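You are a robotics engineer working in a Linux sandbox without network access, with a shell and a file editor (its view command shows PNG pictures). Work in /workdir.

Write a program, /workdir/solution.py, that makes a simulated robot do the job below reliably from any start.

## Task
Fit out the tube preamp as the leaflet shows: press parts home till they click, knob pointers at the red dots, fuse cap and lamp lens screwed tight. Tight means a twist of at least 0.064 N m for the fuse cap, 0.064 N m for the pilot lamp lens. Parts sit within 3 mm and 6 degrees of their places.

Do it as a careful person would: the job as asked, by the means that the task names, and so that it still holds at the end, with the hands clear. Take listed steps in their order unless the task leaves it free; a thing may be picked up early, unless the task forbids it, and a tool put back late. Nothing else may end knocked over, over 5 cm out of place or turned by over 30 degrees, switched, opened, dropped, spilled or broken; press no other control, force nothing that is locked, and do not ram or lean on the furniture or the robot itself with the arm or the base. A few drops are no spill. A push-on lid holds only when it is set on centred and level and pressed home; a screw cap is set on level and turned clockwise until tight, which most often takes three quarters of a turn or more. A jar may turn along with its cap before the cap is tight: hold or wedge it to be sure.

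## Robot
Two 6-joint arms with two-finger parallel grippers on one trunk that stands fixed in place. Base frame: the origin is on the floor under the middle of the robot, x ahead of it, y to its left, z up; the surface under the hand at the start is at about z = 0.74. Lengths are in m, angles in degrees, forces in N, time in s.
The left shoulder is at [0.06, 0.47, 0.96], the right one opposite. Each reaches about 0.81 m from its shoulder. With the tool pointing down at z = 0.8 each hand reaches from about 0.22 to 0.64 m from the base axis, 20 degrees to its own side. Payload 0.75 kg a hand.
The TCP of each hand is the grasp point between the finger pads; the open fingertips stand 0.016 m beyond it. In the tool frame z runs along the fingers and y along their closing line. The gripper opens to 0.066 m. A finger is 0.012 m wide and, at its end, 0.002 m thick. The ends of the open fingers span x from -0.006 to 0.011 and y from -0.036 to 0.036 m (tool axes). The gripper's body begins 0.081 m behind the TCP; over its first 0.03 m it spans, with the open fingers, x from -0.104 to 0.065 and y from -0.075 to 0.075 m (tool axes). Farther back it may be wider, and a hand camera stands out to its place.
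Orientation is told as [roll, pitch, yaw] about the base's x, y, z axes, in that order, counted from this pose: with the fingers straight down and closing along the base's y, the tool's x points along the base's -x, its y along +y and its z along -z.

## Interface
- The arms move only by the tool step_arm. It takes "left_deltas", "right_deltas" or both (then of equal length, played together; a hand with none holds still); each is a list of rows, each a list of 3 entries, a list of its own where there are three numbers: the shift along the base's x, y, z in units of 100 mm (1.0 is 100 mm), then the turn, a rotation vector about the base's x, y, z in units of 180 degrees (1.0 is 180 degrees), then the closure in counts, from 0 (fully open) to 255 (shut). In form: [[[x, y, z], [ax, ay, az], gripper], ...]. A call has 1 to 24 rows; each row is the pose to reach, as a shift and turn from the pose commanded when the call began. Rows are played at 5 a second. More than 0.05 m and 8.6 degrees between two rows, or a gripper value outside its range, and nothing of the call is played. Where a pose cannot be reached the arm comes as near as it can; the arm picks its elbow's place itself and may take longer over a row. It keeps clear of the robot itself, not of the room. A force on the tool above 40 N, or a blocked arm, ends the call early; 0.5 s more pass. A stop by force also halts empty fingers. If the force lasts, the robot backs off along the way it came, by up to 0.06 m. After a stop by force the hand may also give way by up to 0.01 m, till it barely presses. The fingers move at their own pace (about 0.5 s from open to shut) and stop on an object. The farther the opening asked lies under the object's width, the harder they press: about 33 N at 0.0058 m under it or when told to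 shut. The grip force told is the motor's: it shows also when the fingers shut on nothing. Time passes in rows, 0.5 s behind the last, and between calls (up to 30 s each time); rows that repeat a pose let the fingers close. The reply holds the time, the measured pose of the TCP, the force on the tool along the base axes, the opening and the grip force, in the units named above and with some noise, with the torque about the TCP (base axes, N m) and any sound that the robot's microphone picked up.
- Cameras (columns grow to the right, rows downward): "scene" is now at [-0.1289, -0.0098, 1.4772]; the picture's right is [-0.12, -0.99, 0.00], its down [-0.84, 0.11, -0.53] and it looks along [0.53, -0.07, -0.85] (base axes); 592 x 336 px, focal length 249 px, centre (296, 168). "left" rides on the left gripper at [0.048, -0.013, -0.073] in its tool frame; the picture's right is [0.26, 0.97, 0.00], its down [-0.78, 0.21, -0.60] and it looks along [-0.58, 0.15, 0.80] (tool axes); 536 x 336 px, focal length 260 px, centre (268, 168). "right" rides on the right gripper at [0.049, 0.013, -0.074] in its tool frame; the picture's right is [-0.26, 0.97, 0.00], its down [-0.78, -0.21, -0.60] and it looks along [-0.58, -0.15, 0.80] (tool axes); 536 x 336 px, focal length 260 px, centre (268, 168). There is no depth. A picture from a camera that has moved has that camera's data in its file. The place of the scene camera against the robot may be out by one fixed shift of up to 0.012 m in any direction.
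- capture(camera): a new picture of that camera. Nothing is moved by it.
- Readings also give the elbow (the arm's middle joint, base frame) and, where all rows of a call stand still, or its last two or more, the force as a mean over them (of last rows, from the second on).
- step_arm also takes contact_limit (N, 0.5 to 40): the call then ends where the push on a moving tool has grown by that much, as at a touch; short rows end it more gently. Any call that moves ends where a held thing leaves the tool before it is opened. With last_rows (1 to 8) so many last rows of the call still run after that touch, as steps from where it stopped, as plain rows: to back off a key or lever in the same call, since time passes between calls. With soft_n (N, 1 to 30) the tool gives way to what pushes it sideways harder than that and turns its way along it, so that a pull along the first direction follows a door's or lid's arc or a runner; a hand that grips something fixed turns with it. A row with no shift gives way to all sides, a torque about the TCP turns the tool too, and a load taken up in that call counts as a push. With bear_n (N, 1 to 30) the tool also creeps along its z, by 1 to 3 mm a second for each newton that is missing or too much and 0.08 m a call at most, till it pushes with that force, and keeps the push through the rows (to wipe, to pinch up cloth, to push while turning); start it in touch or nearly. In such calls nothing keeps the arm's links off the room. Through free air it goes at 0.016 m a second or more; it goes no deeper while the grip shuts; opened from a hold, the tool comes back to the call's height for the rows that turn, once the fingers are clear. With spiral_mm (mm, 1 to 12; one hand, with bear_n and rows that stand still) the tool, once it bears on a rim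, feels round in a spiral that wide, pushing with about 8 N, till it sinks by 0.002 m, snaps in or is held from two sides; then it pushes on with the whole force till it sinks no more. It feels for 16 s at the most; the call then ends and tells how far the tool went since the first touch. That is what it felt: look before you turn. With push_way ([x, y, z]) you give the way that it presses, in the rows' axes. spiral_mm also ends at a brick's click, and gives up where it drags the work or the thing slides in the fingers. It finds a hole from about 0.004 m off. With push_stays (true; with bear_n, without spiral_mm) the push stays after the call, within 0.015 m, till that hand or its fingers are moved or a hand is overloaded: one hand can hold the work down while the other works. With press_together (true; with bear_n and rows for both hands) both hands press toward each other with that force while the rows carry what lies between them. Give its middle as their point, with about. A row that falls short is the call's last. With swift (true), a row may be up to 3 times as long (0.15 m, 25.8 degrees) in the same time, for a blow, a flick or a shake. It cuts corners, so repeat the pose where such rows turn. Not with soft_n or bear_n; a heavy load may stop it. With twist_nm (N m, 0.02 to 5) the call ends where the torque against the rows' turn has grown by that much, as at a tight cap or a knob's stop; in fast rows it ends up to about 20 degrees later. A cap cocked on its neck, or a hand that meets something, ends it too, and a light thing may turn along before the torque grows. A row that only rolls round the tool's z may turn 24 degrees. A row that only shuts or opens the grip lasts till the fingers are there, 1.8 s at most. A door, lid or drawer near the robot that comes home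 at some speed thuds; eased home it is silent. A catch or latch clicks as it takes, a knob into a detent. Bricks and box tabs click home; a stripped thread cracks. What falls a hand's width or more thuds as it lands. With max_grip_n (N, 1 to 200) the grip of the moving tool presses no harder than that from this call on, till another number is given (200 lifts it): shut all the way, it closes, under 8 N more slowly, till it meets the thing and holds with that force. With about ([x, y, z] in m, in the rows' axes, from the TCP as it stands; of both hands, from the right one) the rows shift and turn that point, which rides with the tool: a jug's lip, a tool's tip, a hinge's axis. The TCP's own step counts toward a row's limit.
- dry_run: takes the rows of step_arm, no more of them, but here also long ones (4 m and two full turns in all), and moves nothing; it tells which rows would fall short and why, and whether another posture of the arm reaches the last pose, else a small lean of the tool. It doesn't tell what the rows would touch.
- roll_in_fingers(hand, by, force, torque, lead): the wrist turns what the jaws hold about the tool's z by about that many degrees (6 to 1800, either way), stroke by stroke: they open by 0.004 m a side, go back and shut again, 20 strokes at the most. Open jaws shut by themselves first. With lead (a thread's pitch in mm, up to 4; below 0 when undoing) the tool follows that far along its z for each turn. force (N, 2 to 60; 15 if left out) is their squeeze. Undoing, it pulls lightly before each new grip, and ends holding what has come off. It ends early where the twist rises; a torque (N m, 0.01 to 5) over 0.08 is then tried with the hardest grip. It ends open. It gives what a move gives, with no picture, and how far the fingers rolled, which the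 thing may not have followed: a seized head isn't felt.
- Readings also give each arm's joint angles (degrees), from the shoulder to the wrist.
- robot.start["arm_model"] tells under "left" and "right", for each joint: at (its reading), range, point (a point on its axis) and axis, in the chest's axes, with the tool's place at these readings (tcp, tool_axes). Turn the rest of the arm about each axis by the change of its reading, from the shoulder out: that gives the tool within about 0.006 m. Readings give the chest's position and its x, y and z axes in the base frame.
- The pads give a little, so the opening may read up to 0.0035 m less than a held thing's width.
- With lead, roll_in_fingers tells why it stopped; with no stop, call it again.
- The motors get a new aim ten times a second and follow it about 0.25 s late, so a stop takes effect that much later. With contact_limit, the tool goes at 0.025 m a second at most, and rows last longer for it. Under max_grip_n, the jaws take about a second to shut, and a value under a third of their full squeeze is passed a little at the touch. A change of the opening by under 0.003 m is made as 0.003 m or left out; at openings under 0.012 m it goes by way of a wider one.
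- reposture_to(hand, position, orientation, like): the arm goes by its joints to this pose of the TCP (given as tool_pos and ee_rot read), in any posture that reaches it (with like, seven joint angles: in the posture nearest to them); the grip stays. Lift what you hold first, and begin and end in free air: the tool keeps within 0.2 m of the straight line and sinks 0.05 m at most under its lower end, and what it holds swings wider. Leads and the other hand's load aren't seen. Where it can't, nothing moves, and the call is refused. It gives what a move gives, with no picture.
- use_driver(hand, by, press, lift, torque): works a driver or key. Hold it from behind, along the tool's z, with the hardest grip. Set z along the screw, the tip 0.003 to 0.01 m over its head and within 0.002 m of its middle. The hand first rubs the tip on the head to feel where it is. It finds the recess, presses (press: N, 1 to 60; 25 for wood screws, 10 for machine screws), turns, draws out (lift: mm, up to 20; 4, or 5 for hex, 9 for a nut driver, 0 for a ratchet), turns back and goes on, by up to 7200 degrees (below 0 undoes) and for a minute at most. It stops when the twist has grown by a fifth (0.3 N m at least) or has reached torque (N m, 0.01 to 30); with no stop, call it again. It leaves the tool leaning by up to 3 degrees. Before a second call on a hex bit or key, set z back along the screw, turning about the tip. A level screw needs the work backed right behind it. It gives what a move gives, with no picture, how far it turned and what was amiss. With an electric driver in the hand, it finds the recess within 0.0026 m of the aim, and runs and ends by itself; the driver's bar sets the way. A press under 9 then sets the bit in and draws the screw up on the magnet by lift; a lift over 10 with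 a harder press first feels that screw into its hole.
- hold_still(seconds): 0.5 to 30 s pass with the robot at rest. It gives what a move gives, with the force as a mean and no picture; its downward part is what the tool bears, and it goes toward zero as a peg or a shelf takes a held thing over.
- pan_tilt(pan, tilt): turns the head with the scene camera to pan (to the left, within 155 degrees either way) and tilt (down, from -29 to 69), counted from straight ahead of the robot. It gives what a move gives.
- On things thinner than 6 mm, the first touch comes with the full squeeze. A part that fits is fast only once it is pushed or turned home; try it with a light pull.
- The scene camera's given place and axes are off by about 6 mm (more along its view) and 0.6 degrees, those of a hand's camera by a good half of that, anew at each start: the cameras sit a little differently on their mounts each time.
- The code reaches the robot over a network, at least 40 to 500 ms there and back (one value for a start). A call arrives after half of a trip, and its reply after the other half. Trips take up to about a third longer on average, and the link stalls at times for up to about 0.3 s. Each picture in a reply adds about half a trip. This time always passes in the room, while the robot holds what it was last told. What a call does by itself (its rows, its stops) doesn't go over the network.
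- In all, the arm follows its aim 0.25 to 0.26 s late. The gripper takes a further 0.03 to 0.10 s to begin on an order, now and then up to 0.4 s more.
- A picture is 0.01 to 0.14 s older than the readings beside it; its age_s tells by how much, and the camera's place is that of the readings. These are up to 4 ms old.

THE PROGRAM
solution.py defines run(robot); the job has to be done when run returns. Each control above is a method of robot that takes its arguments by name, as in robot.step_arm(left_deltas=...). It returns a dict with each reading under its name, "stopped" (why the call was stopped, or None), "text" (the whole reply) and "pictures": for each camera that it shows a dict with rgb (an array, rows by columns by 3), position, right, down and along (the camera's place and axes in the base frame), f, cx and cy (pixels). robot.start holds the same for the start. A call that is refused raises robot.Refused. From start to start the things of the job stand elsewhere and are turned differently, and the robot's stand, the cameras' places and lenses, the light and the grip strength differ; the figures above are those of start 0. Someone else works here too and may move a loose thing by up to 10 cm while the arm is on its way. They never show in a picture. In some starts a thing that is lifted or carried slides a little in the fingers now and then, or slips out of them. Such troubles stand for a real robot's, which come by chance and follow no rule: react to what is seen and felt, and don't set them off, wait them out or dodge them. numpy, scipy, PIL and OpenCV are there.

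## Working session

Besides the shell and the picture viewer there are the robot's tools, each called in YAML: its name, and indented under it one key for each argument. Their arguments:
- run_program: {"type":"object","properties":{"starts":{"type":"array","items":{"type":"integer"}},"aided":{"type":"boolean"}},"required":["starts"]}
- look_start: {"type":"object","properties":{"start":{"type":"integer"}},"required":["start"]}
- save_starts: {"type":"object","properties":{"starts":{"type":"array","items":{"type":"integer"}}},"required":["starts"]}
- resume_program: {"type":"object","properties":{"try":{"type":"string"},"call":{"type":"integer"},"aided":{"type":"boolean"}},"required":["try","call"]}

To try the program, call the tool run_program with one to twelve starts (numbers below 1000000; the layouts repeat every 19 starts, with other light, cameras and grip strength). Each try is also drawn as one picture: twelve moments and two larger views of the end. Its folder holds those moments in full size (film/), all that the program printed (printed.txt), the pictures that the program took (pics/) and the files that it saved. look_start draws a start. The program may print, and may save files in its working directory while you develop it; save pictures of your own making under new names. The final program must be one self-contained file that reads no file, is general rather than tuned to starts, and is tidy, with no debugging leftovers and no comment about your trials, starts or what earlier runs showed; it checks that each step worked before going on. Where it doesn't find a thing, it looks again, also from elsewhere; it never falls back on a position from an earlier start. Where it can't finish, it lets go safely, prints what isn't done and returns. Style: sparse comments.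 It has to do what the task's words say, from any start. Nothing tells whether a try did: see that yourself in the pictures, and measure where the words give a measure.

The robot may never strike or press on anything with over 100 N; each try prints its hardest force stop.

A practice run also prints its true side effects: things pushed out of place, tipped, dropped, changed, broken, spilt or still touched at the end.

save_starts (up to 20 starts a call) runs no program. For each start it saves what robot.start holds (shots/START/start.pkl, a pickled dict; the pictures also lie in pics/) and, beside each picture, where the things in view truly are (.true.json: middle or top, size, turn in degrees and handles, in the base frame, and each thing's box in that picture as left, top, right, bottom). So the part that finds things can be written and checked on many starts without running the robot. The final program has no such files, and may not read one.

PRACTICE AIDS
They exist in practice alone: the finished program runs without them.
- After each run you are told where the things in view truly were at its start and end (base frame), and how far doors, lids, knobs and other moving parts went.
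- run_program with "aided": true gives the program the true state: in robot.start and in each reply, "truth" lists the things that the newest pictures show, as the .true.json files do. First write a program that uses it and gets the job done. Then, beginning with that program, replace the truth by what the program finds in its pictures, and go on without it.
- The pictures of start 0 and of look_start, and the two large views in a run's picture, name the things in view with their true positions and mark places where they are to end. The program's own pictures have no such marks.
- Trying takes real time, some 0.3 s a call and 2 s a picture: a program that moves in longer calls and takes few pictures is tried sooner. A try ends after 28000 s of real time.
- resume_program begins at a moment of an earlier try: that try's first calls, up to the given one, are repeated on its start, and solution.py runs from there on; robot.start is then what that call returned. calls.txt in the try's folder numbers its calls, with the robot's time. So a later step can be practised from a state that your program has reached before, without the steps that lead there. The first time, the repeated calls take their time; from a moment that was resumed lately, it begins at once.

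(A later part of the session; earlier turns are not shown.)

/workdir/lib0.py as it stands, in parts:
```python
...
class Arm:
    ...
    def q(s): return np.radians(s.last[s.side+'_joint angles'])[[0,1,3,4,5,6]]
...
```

View /workdir/v/a.png

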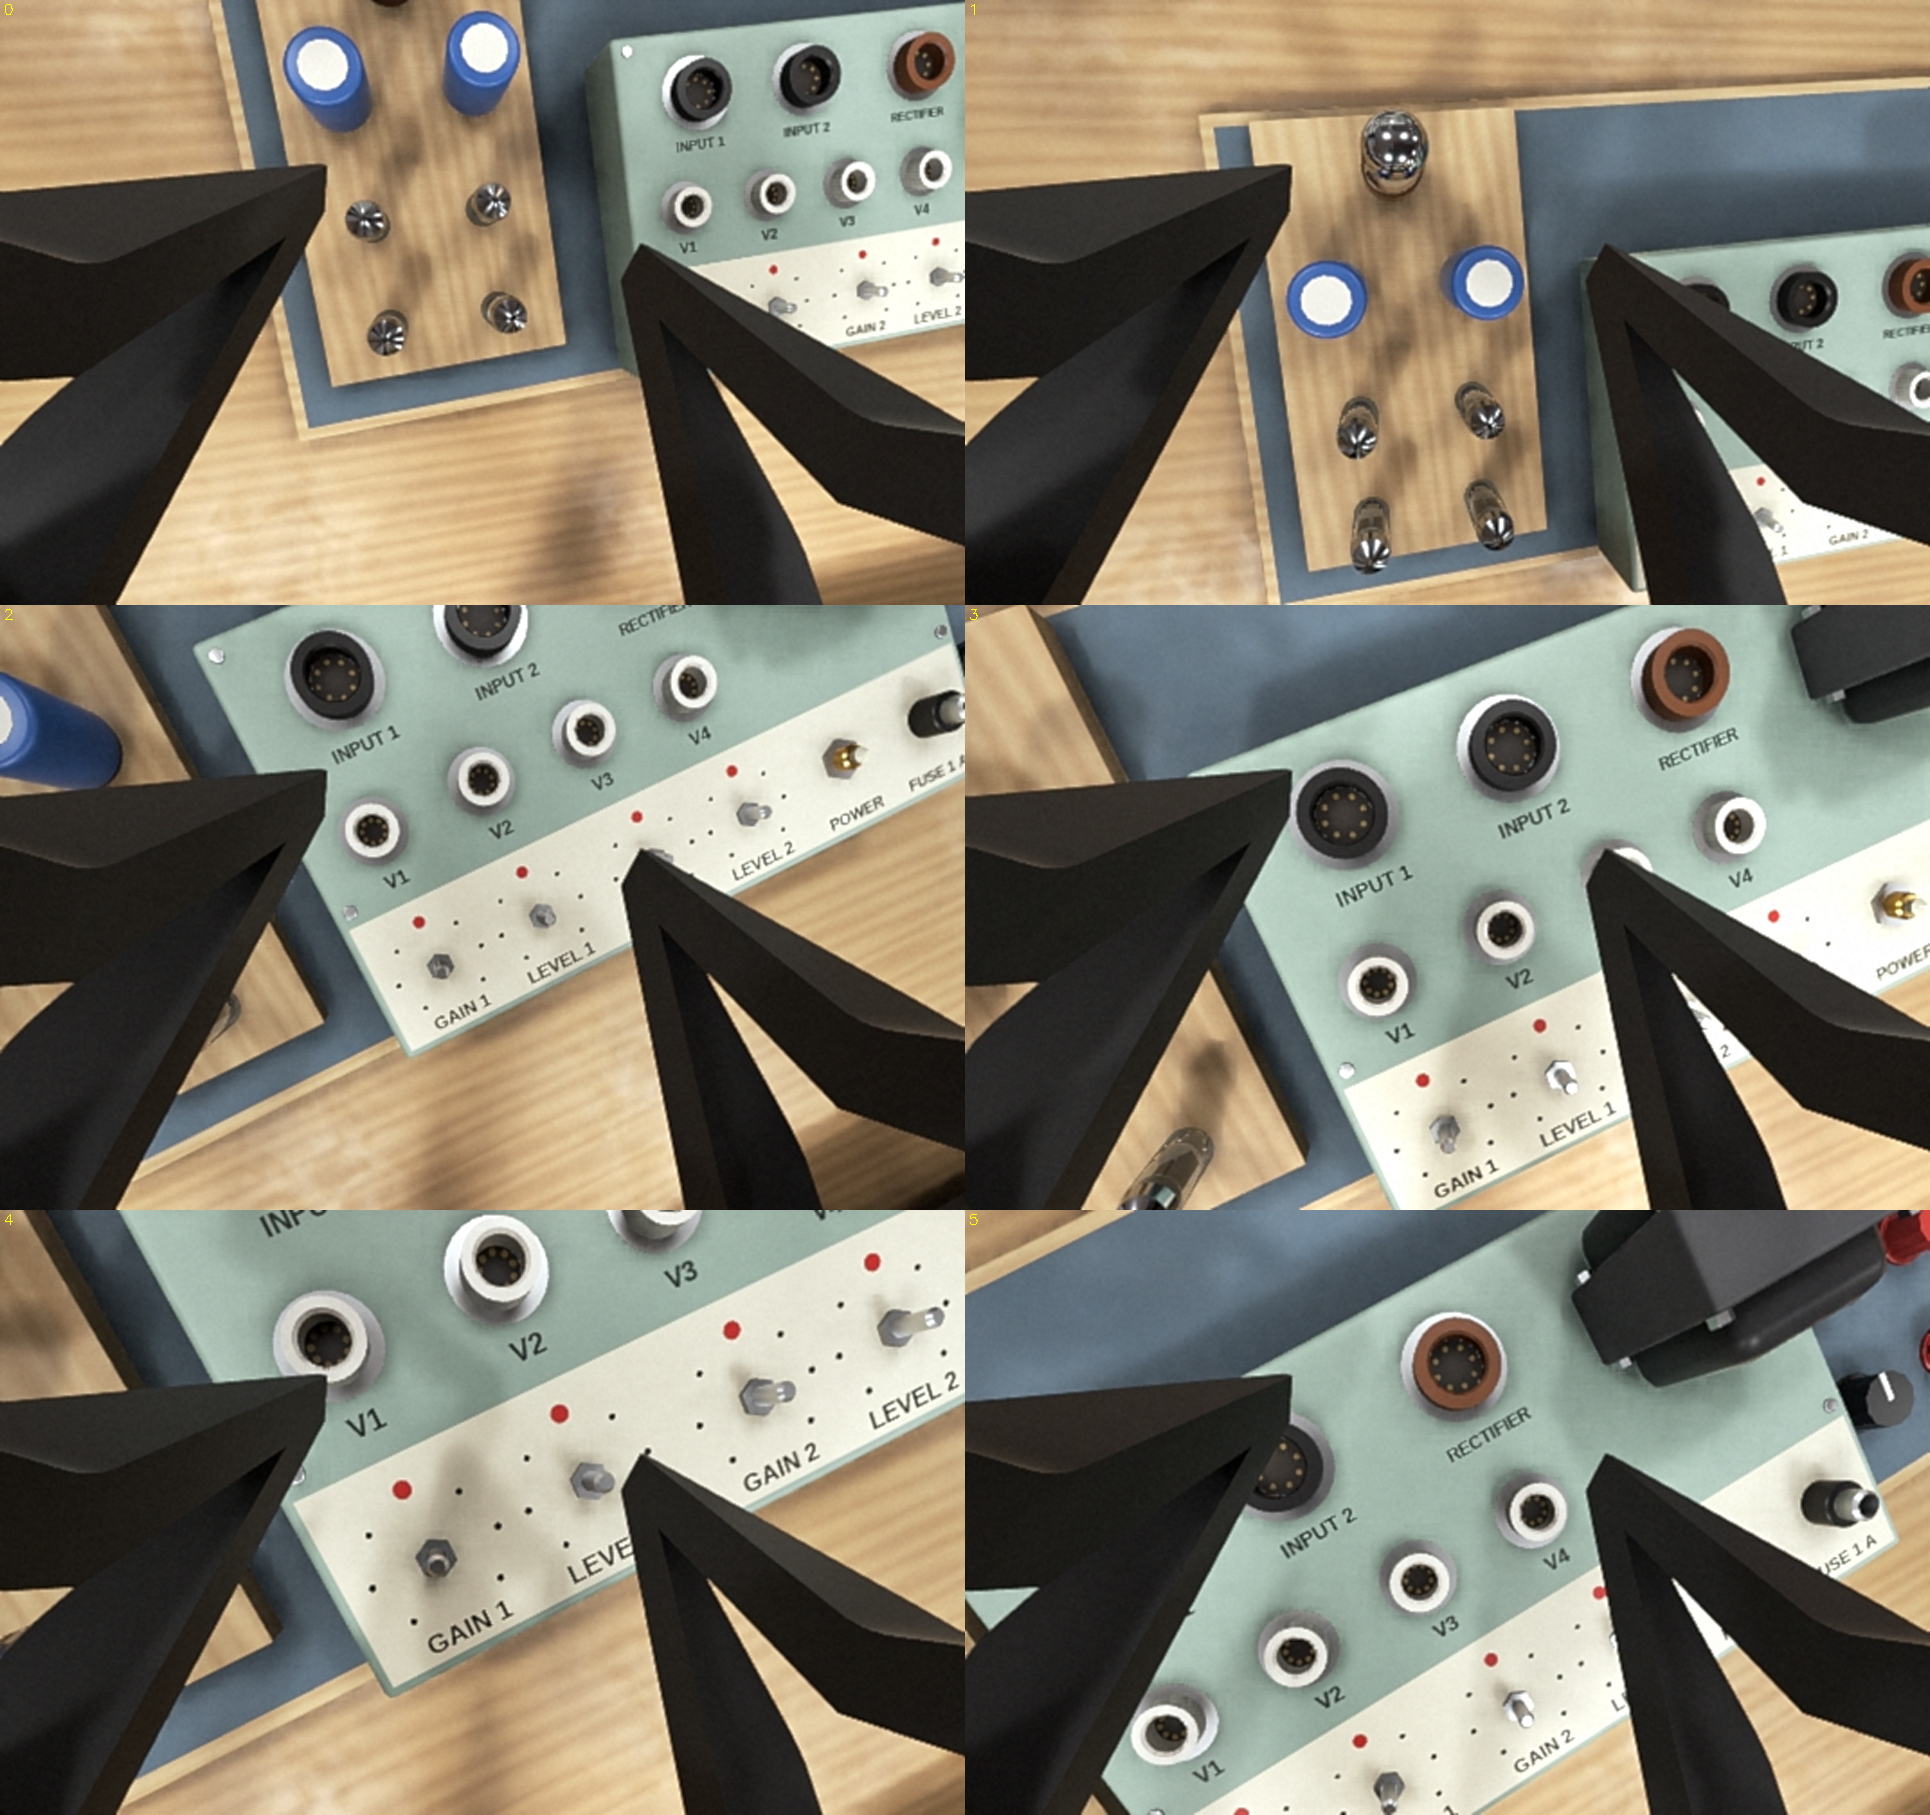

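View /workdir/v/b.png

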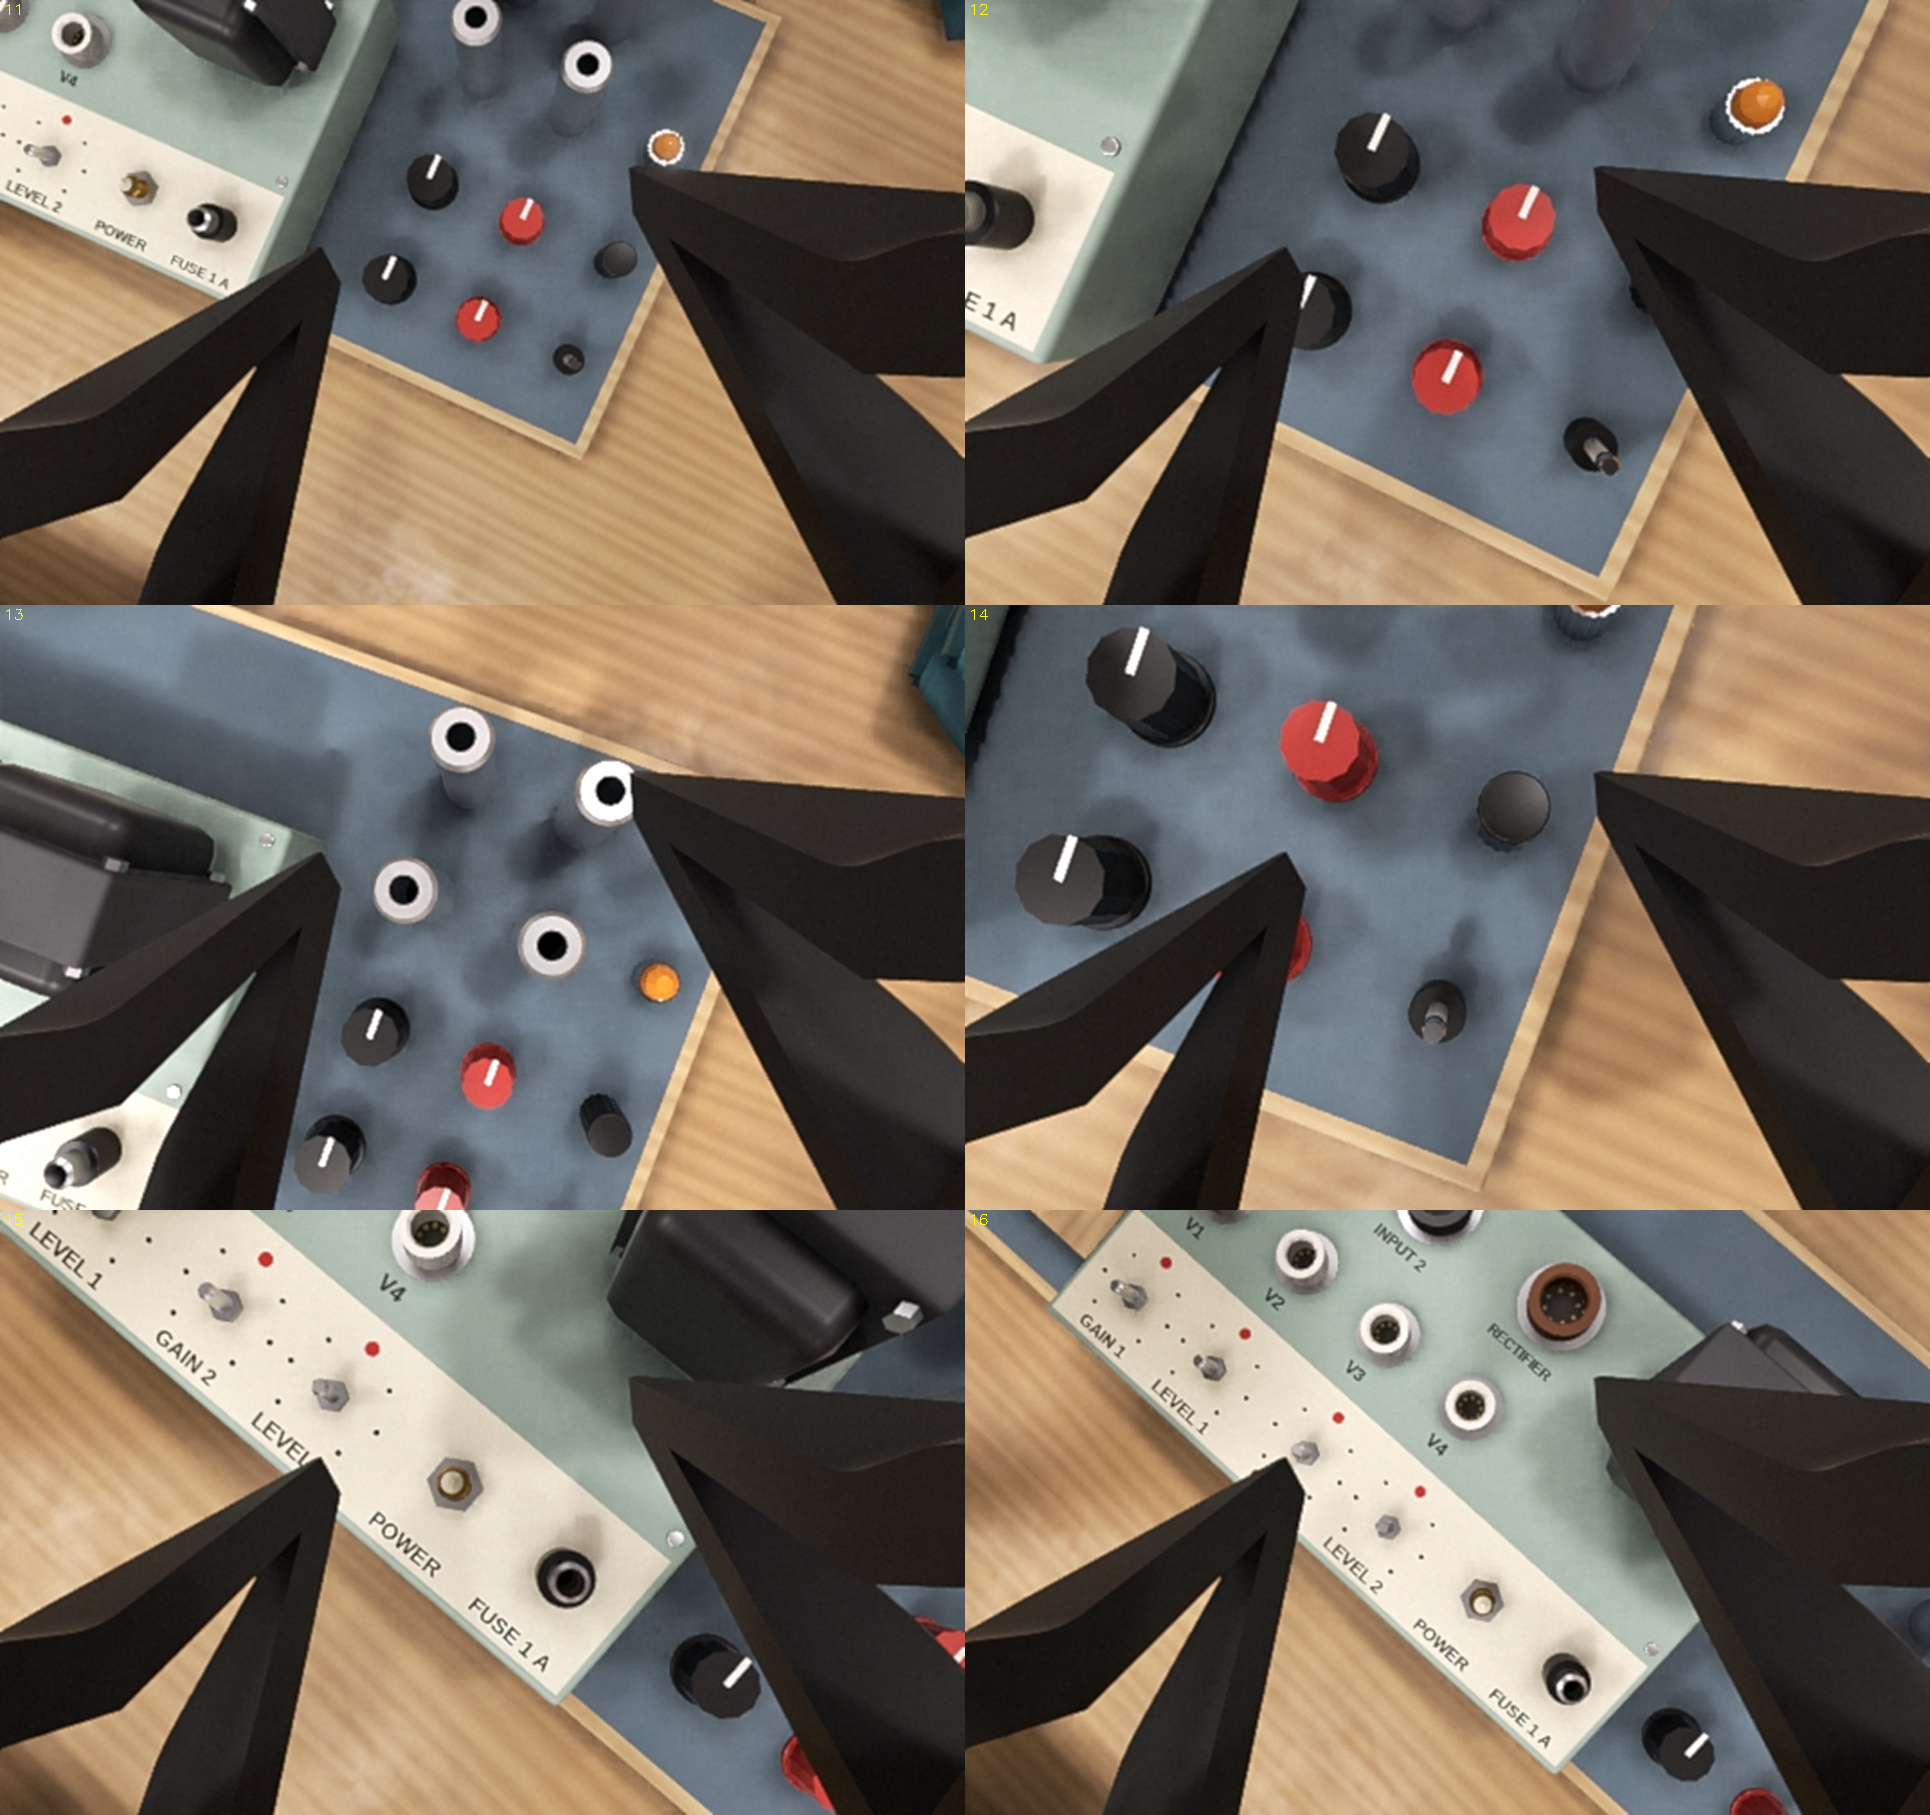

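View /workdir/v/c.png

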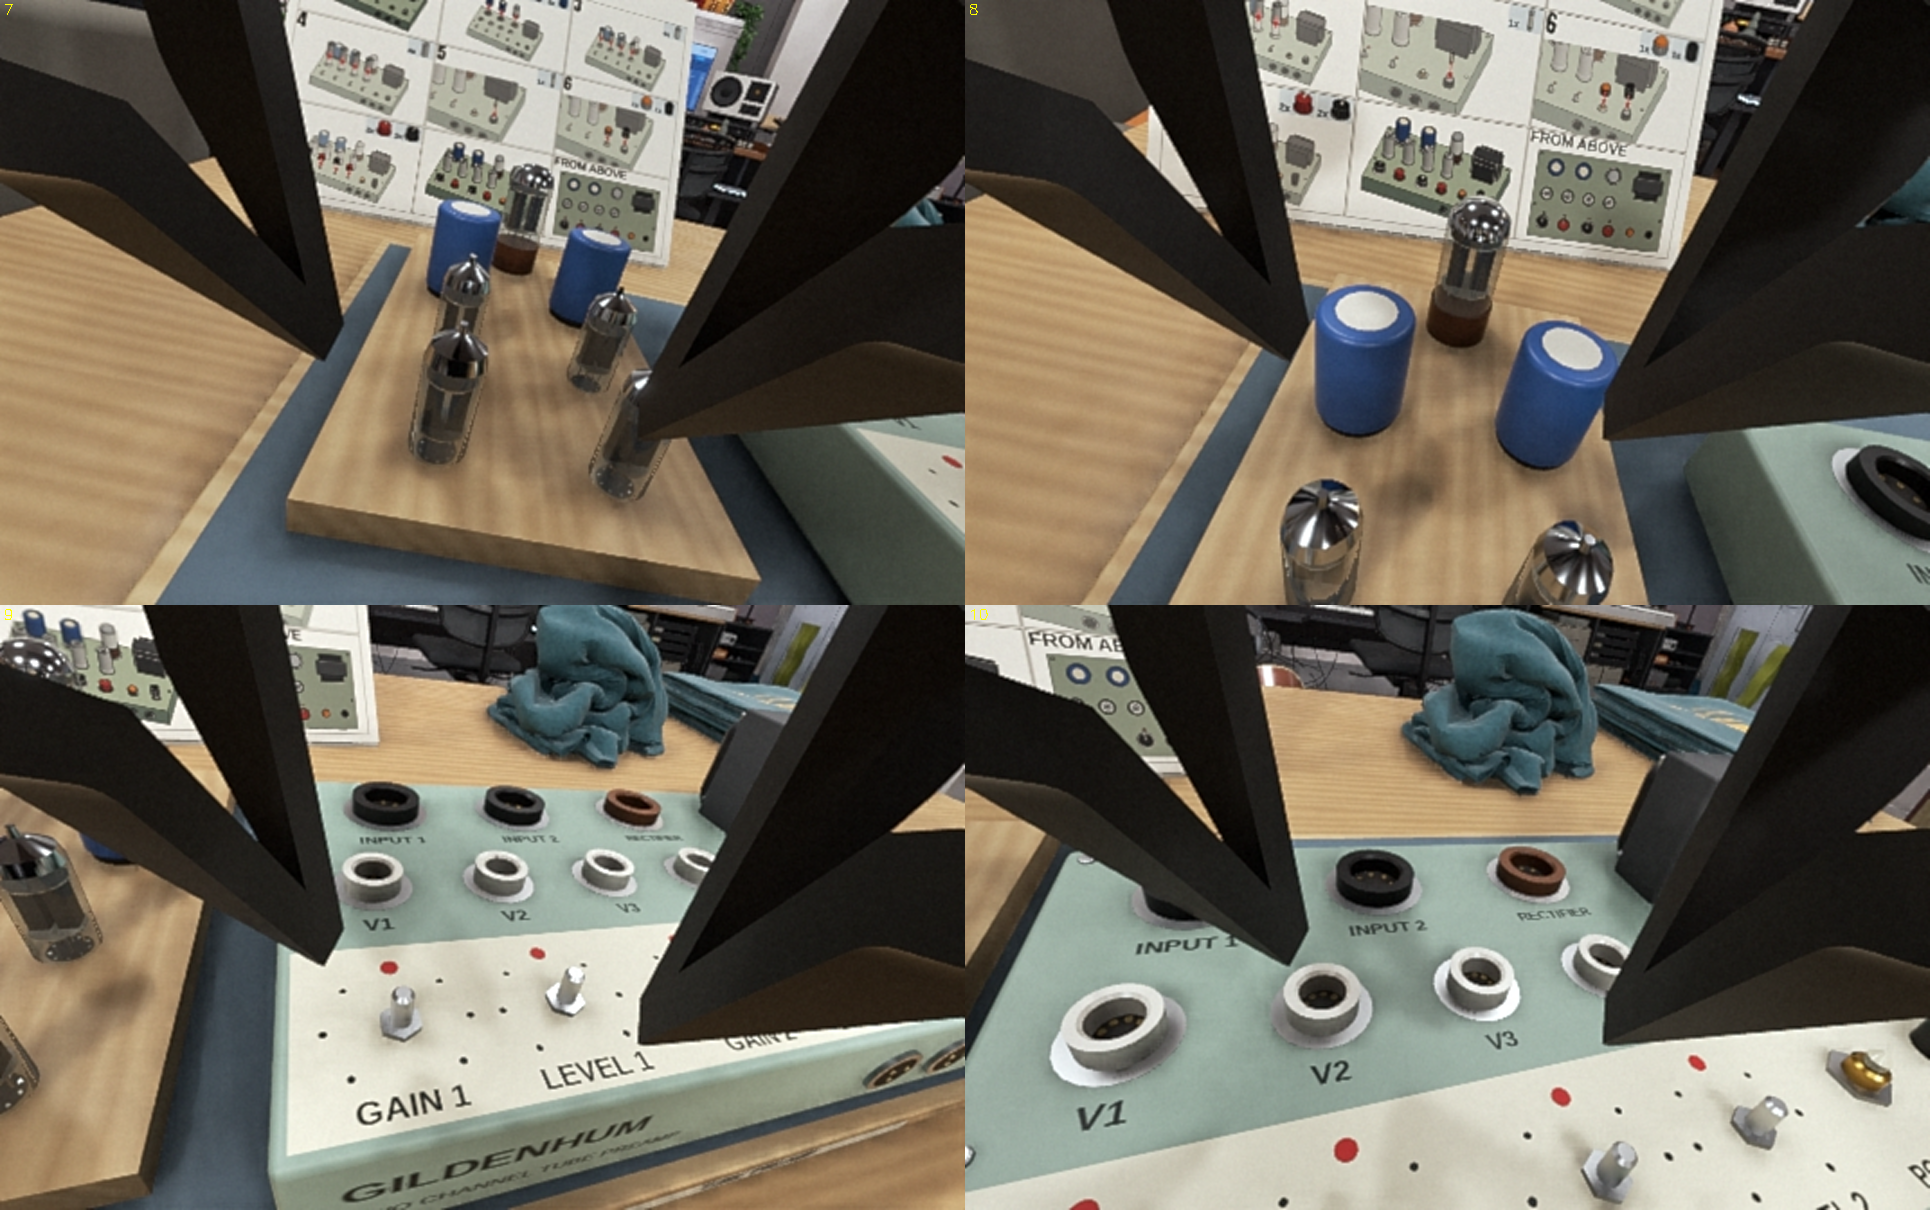

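View /workdir/v/d.png

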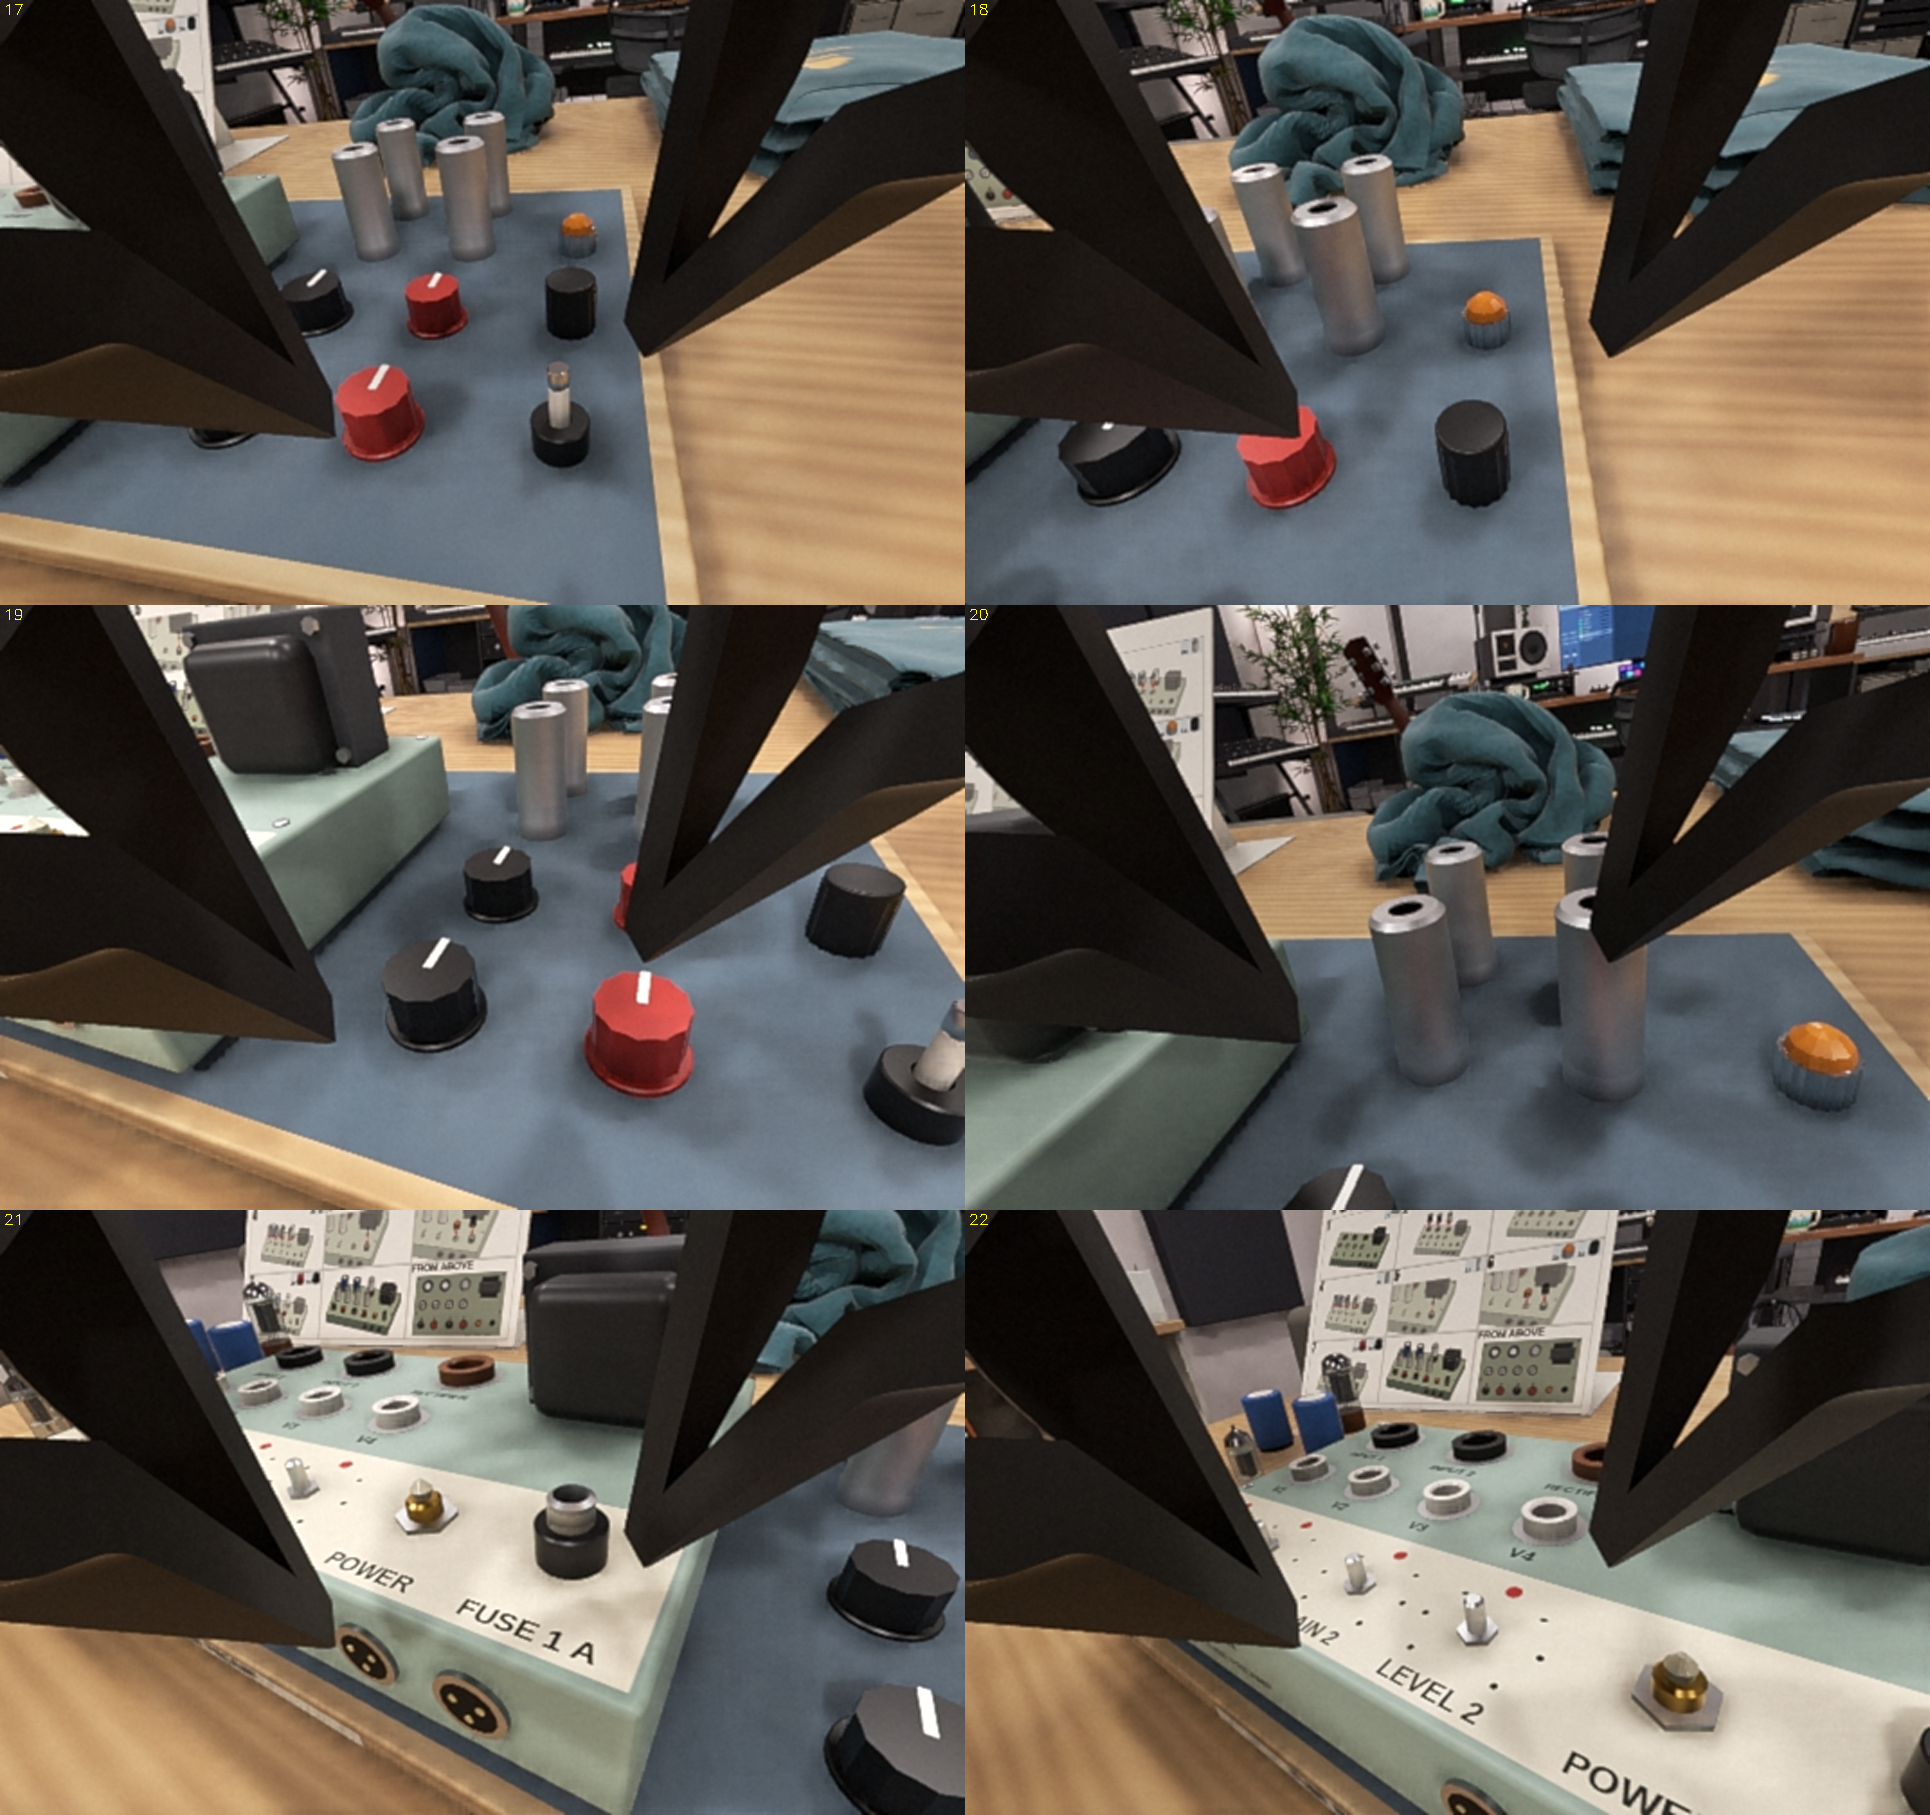

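```bash
cd /workdir; cat > m1.py <<'E'
from lib0 import *
from scipy.optimize import least_squares
log=pickle.load(open('runs/004_start2/log.pkl','rb'))
P=[l[2]['pictures'][l[0]] for l in log]
def blobs(im):
    g=im[...,1].astype(np.float32)
    bg=cv2.morphologyEx(g,cv2.MORPH_CLOSE,np.ones((17,17),np.uint8))
    d=1-g/np.maximum(bg,1)
    n,lab,st,c=cv2.connectedComponentsWithStats(((d>.25)&(bg>150)).astype(np.uint8))
    out=[]
    for i in range(1,n):
        x,y,w,h,a=st[i]
        if w>16 or h>16: continue
        m=cv2.dilate((lab==i).astype(np.uint8),np.ones((3,3),np.uint8))*np.maximum(d-.06,0)
        yy,xx=np.nonzero(m); ww=m[yy,xx]
        col=im[lab==i].mean(0)
        out.append(((xx*ww).sum()/ww.sum()+.5,(yy*ww).sum()/ww.sum()+.5,col[0]>1.7*col[1],a))
    return np.array(out)
def proj(X,rv,t,p):
    Y=(X-t)@Rot.from_rotvec(rv).as_matrix(); return Y[:,:2]/Y[:,2:]*p['f']+[p['cx'],p['cy']]
def model(r,rb):
    M=[]
    for k in range(4):
        for a in (0,45,90,135,-45,-90,-135):
            rr=r if a==0 else rb
            M.append([-.065+rr*np.cos(np.radians(a)),.125-.05*k+rr*np.sin(np.radians(a)),0])
    return np.array(M)
if __name__=='__main__':
    i=2;p=P[i];b=blobs(p['rgb']); red=b[b[:,2]>0]; red=red[red[:,1]>80]; red=red[np.argsort(red[:,0])]; print(red)
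    man=np.array([[441,966],[542,916],[748,813]],float); man[:,1]-=605; man/=1.8
    Rc=np.c_[p['right'],p['down'],p['along']]; x0=np.r_[Rot.from_matrix(Rc).as_rotvec(),p['position']-[.529,.05,.8],.02]
    def f(x):
        X=np.array([[-.065+x[6],.125-.05*k,0] for k in range(4)]+[[-.065,.125-.05*k,.002] for k in (0,1,3)])
        return (proj(X,x[:3],x[3:6],p)-np.r_[red[:,:2],man]).ravel()
    s=least_squares(f,x0); print(s.x,x0,s.fun)
    x=s.x
    gx,gy=np.meshgrid(np.arange(.2,-.2,-.0003),np.arange(.12,-.12,-.0003))
    uv=proj(np.c_[gy.ravel(),gx.ravel(),0*gx.ravel()],x[:3],x[3:6],p).reshape(*gx.shape,2).astype(np.float32)-.5
    o=cv2.remap(p['rgb'],uv[...,0],uv[...,1],cv2.INTER_CUBIC)
    for X in model(x[6],x[6]): cv2.circle(o,(int((.2-X[1])/.0003),int((.12-X[0])/.0003)),8,(0,0,255))
    cv2.imwrite('v/a.png',o[...,::-1])
E
python3 m1.py
```

```text
[[232.8073 176.2906   1.      41.    ]
 [290.0284 148.5206   1.      38.    ]
 [353.8768 117.7554   1.      35.    ]
 [406.6484  92.311    1.      34.    ]]
[ 1.5006 -2.3827 -0.2087  0.0167  0.1067  0.1852  0.0207] [ 1.4952 -2.6859 -0.0599 -0.0254  0.1015  0.2086  0.02  ] [-0.6734  0.6328  2.0295 -0.7851 -3.2418  1.4484  1.2616 -1.0048 -0.6303 -0.0495  1.505  -0.9695 -0.2328  0.7224]
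```

View /workdir/v/a.png

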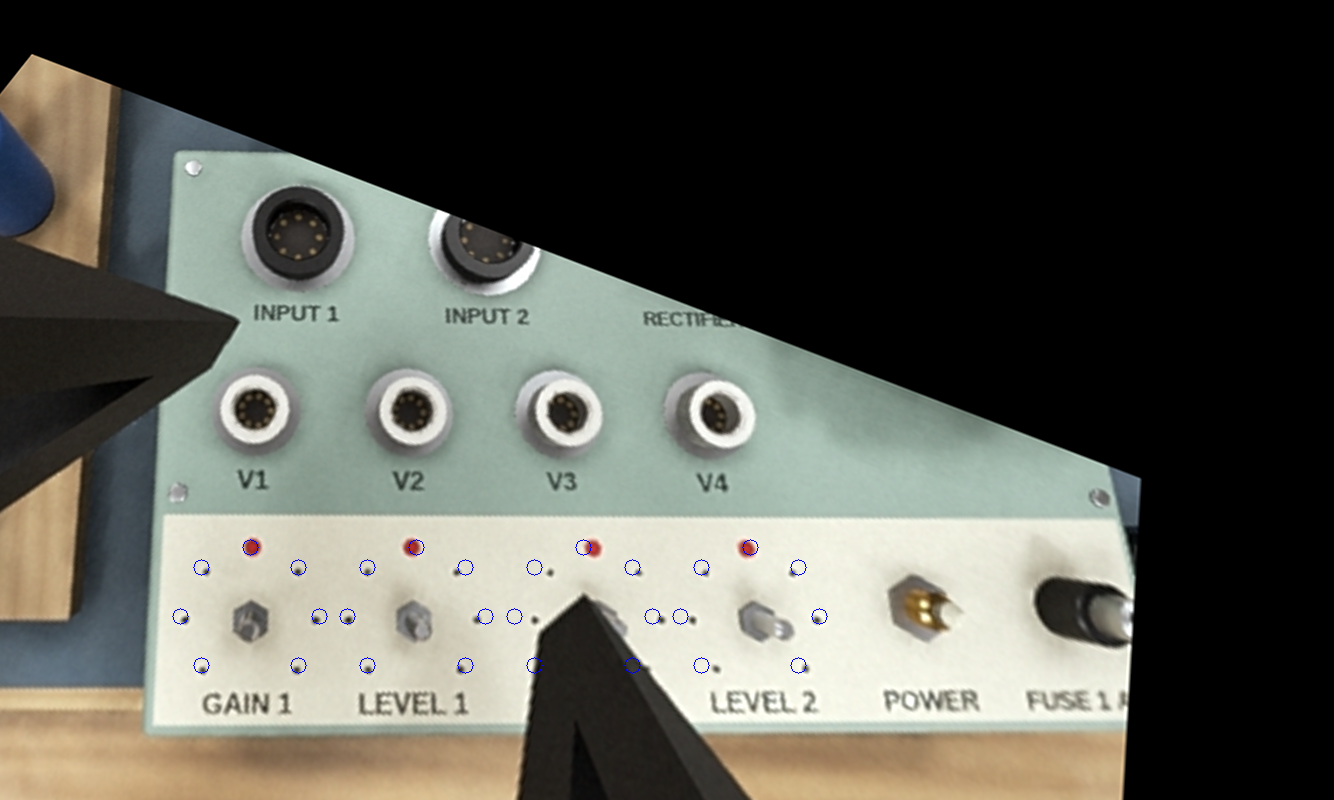

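```bash
cd /workdir; cat > m2.py <<'E'
from m1 import *
ids=[0,1,2,3,4,5,6,9,10,11,15,16,21,22]
S=.0004
def ortho(p,x,S=S,z=0,box=(.13,-.13,.2,-.2)):
    gy,gx=np.meshgrid(np.arange(box[2],box[3],-S),np.arange(box[0],box[1],-S))
    X=np.c_[gx.ravel(),gy.ravel(),0*gx.ravel()+z]
    uv=proj(X,x[:3],x[3:6],p).reshape(*gx.shape,2).astype(np.float32)-.5
    d=((X-x[3:6])@Rot.from_rotvec(x[:3]).as_matrix())[:,2].reshape(gx.shape); uv[d<.01]=-10
    return cv2.remap(p['rgb'],uv[...,0],uv[...,1],cv2.INTER_CUBIC),uv+.5
def back(uv,x,p,z=0):
    d=np.c_[(uv-[p['cx'],p['cy']])/p['f'],np.ones(len(uv))]@Rot.from_rotvec(x[:3]).as_matrix().T
    return x[3:6]+d*((z-x[5])/d[:,2:])
if __name__=='__main__':
    X0={i:np.r_[Rot.from_matrix(np.c_[P[i]['right'],P[i]['down'],P[i]['along']]).as_rotvec(),P[i]['position']-[.529,.05,.8]] for i in ids}
    X={i:X0[i].copy() for i in ids}
    sift=cv2.SIFT_create(contrastThreshold=.02)
    for it in range(3):
        F={}
        for i in ids:
            o,uv=ortho(P[i],X[i]); g=cv2.cvtColor(o,cv2.COLOR_RGB2GRAY)
            m=cv2.erode((cv2.morphologyEx(g,cv2.MORPH_CLOSE,np.ones((15,15),np.uint8))>115).astype(np.uint8),np.ones((13,13),np.uint8))
            k,d=sift.detectAndCompute(g,m); pts=np.array([q.pt for q in k])
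            F[i]=(pts,d,np.array([cv2.getRectSubPix(uv[...,c].copy(),(1,1),tuple(q))[0,0] for q in pts-.25 for c in (0,1)]).reshape(-1,2))
        M=[]
        for i in ids:
            for j in ids:
                if j<=i: continue
                D=np.linalg.norm(F[i][1][:,None]-F[j][1][None],axis=2); G=np.linalg.norm(F[i][0][:,None]-F[j][0][None],axis=2)*S
                D[G>(.035,.006,.002)[it]]=1e4
                a=np.arange(len(D)); b=D.argmin(1); ok=(D.argmin(0)[b]==a)&(D.min(1)<280)
                a,b=a[ok],b[ok]
                if len(a)<10: continue
                H,inl=cv2.findHomography(F[i][0][a],F[j][0][b],cv2.RANSAC,1.5)
                if H is None or inl.sum()<10: continue
                inl=inl.ravel()>0; M.append((i,j,F[i][2][a[inl]],F[j][2][b[inl]]))
        print([(m[0],m[1],len(m[2])) for m in M])
        def f(v):
            x=dict(zip(ids,v.reshape(-1,6)))
            r=[((back(u,x[i],P[i])-back(w,x[j],P[j]))[:,:2]).ravel()/.0003 for i,j,u,w in M]
            r+=[np.r_[(Rot.from_rotvec(x[i][:3])*Rot.from_rotvec(X0[i][:3]).inv()).as_rotvec()/.05,(x[i][3:]-X0[i][3:])/.01] for i in ids]
            return np.concatenate(r)
        s=least_squares(f,np.concatenate([X[i] for i in ids]),loss='soft_l1',max_nfev=40,x_scale='jac'); X=dict(zip(ids,s.x.reshape(-1,6))); print(np.median(abs(s.fun)))
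    pickle.dump(X,open('X.pkl','wb'))
    O=np.array([ortho(P[i],X[i],.0003)[0] for i in ids]).astype(np.float32)
    for o in O: o[cv2.dilate((cv2.morphologyEx(o[...,1],cv2.MORPH_CLOSE,np.ones((31,31),np.uint8))<70).astype(np.uint8),np.ones((9,9),np.uint8))>0]=np.nan
    cv2.imwrite('v/a.png',np.nan_to_num(np.nanmedian(O,0))[...,::-1])
E
python3 m2.py 2>&1 | grep -v Warn
```

```text
  cv2.imwrite('v/a.png',np.nan_to_num(np.nanmedian(O,0))[...,::-1])
[ WARN:0@84.355] global loadsave.cpp:1063 imwrite_ Unsupported depth image for selected encoder is fallbacked to CV_8U.
[(0, 1, 28), (0, 2, 51), (0, 3, 41), (0, 4, 14), (0, 5, 24), (0, 9, 14), (0, 10, 13), (0, 16, 16), (0, 22, 10), (2, 3, 236), (2, 4, 120), (2, 5, 116), (2, 6, 84), (2, 9, 81), (2, 10, 73), (2, 11, 53), (2, 15, 94), (2, 16, 225), (2, 21, 21), (2, 22, 45), (3, 4, 59), (3, 5, 124), (3, 6, 55), (3, 9, 77), (3, 10, 62), (3, 15, 55), (3, 16, 169), (3, 22, 13), (4, 5, 59), (4, 6, 73), (4, 9, 79), (4, 10, 42), (4, 11, 10), (4, 15, 98), (4, 16, 89), (4, 22, 56), (5, 6, 80), (5, 9, 36), (5, 10, 51), (5, 11, 17), (5, 15, 64), (5, 16, 132), (5, 21, 17), (5, 22, 20), (6, 9, 38), (6, 10, 30), (6, 11, 26), (6, 15, 156), (6, 16, 105), (6, 21, 59), (6, 22, 25), (9, 10, 26), (9, 15, 38), (9, 16, 70), (10, 15, 14), (10, 16, 48), (11, 15, 23), (11, 16, 65), (11, 21, 17), (11, 22, 11), (15, 16, 154), (15, 21, 77), (15, 22, 57), (16, 21, 49), (16, 22, 46), (21, 22, 17)]
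0.624053966233699
[(0, 1, 21), (0, 2, 73), (0, 3, 49), (0, 4, 33), (0, 5, 40), (0, 6, 21), (0, 9, 39), (0, 10, 37), (0, 11, 27), (0, 15, 22), (0, 16, 65), (0, 22, 34), (2, 3, 276), (2, 4, 152), (2, 5, 132), (2, 6, 103), (2, 9, 101), (2, 10, 91), (2, 11, 68), (2, 15, 107), (2, 16, 314), (2, 21, 27), (2, 22, 69), (3, 4, 96), (3, 5, 134), (3, 6, 90), (3, 9, 116), (3, 10, 78), (3, 11, 22), (3, 15, 62), (3, 16, 215), (3, 21, 14), (3, 22, 30), (4, 5, 95), (4, 6, 113), (4, 9, 96), (4, 10, 64), (4, 11, 17), (4, 15, 112), (4, 16, 127), (4, 22, 89), (5, 6, 95), (5, 9, 48), (5, 10, 68), (5, 11, 25), (5, 15, 85), (5, 16, 172), (5, 21, 16), (5, 22, 54), (6, 9, 59), (6, 10, 36), (6, 11, 34), (6, 15, 187), (6, 16, 144), (6, 21, 67), (6, 22, 56), (9, 10, 40), (9, 15, 40), (9, 16, 102), (9, 22, 12), (10, 15, 24), (10, 16, 81), (10, 22, 24), (11, 15, 35), (11, 16, 78), (11, 21, 21), (11, 22, 22), (15, 16, 179), (15, 21, 82), (15, 22, 78), (16, 21, 48), (16, 22, 77), (21, 22, 15)]
0.21059771880600303
[(0, 1, 13), (0, 2, 80), (0, 3, 40), (0, 4, 49), (0, 5, 59), (0, 6, 23), (0, 9, 41), (0, 10, 47), (0, 11, 31), (0, 15, 28), (0, 16, 66), (0, 21, 11), (0, 22, 40), (2, 3, 252), (2, 4, 169), (2, 5, 140), (2, 6, 126), (2, 9, 117), (2, 10, 94), (2, 11, 82), (2, 15, 126), (2, 16, 301), (2, 21, 27), (2, 22, 82), (3, 4, 87), (3, 5, 126), (3, 6, 85), (3, 9, 104), (3, 10, 59), (3, 11, 18), (3, 15, 63), (3, 16, 214), (3, 21, 15), (3, 22, 25), (4, 5, 107), (4, 6, 106), (4, 9, 95), (4, 10, 80), (4, 11, 16), (4, 15, 123), (4, 16, 135), (4, 22, 88), (5, 6, 113), (5, 9, 44), (5, 10, 79), (5, 11, 19), (5, 15, 89), (5, 16, 173), (5, 21, 23), (5, 22, 46), (6, 9, 60), (6, 10, 49), (6, 11, 30), (6, 15, 177), (6, 16, 142), (6, 21, 79), (6, 22, 50), (9, 10, 28), (9, 15, 43), (9, 16, 92), (9, 22, 10), (10, 15, 19),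 (10, 16, 70), (10, 22, 24), (11, 15, 24), (11, 16, 61), (11, 21, 15), (11, 22, 17), (15, 16, 177), (15, 21, 75), (15, 22, 87), (16, 21, 39), (16, 22, 80), (21, 22, 21)]
0.04054682332047209
```

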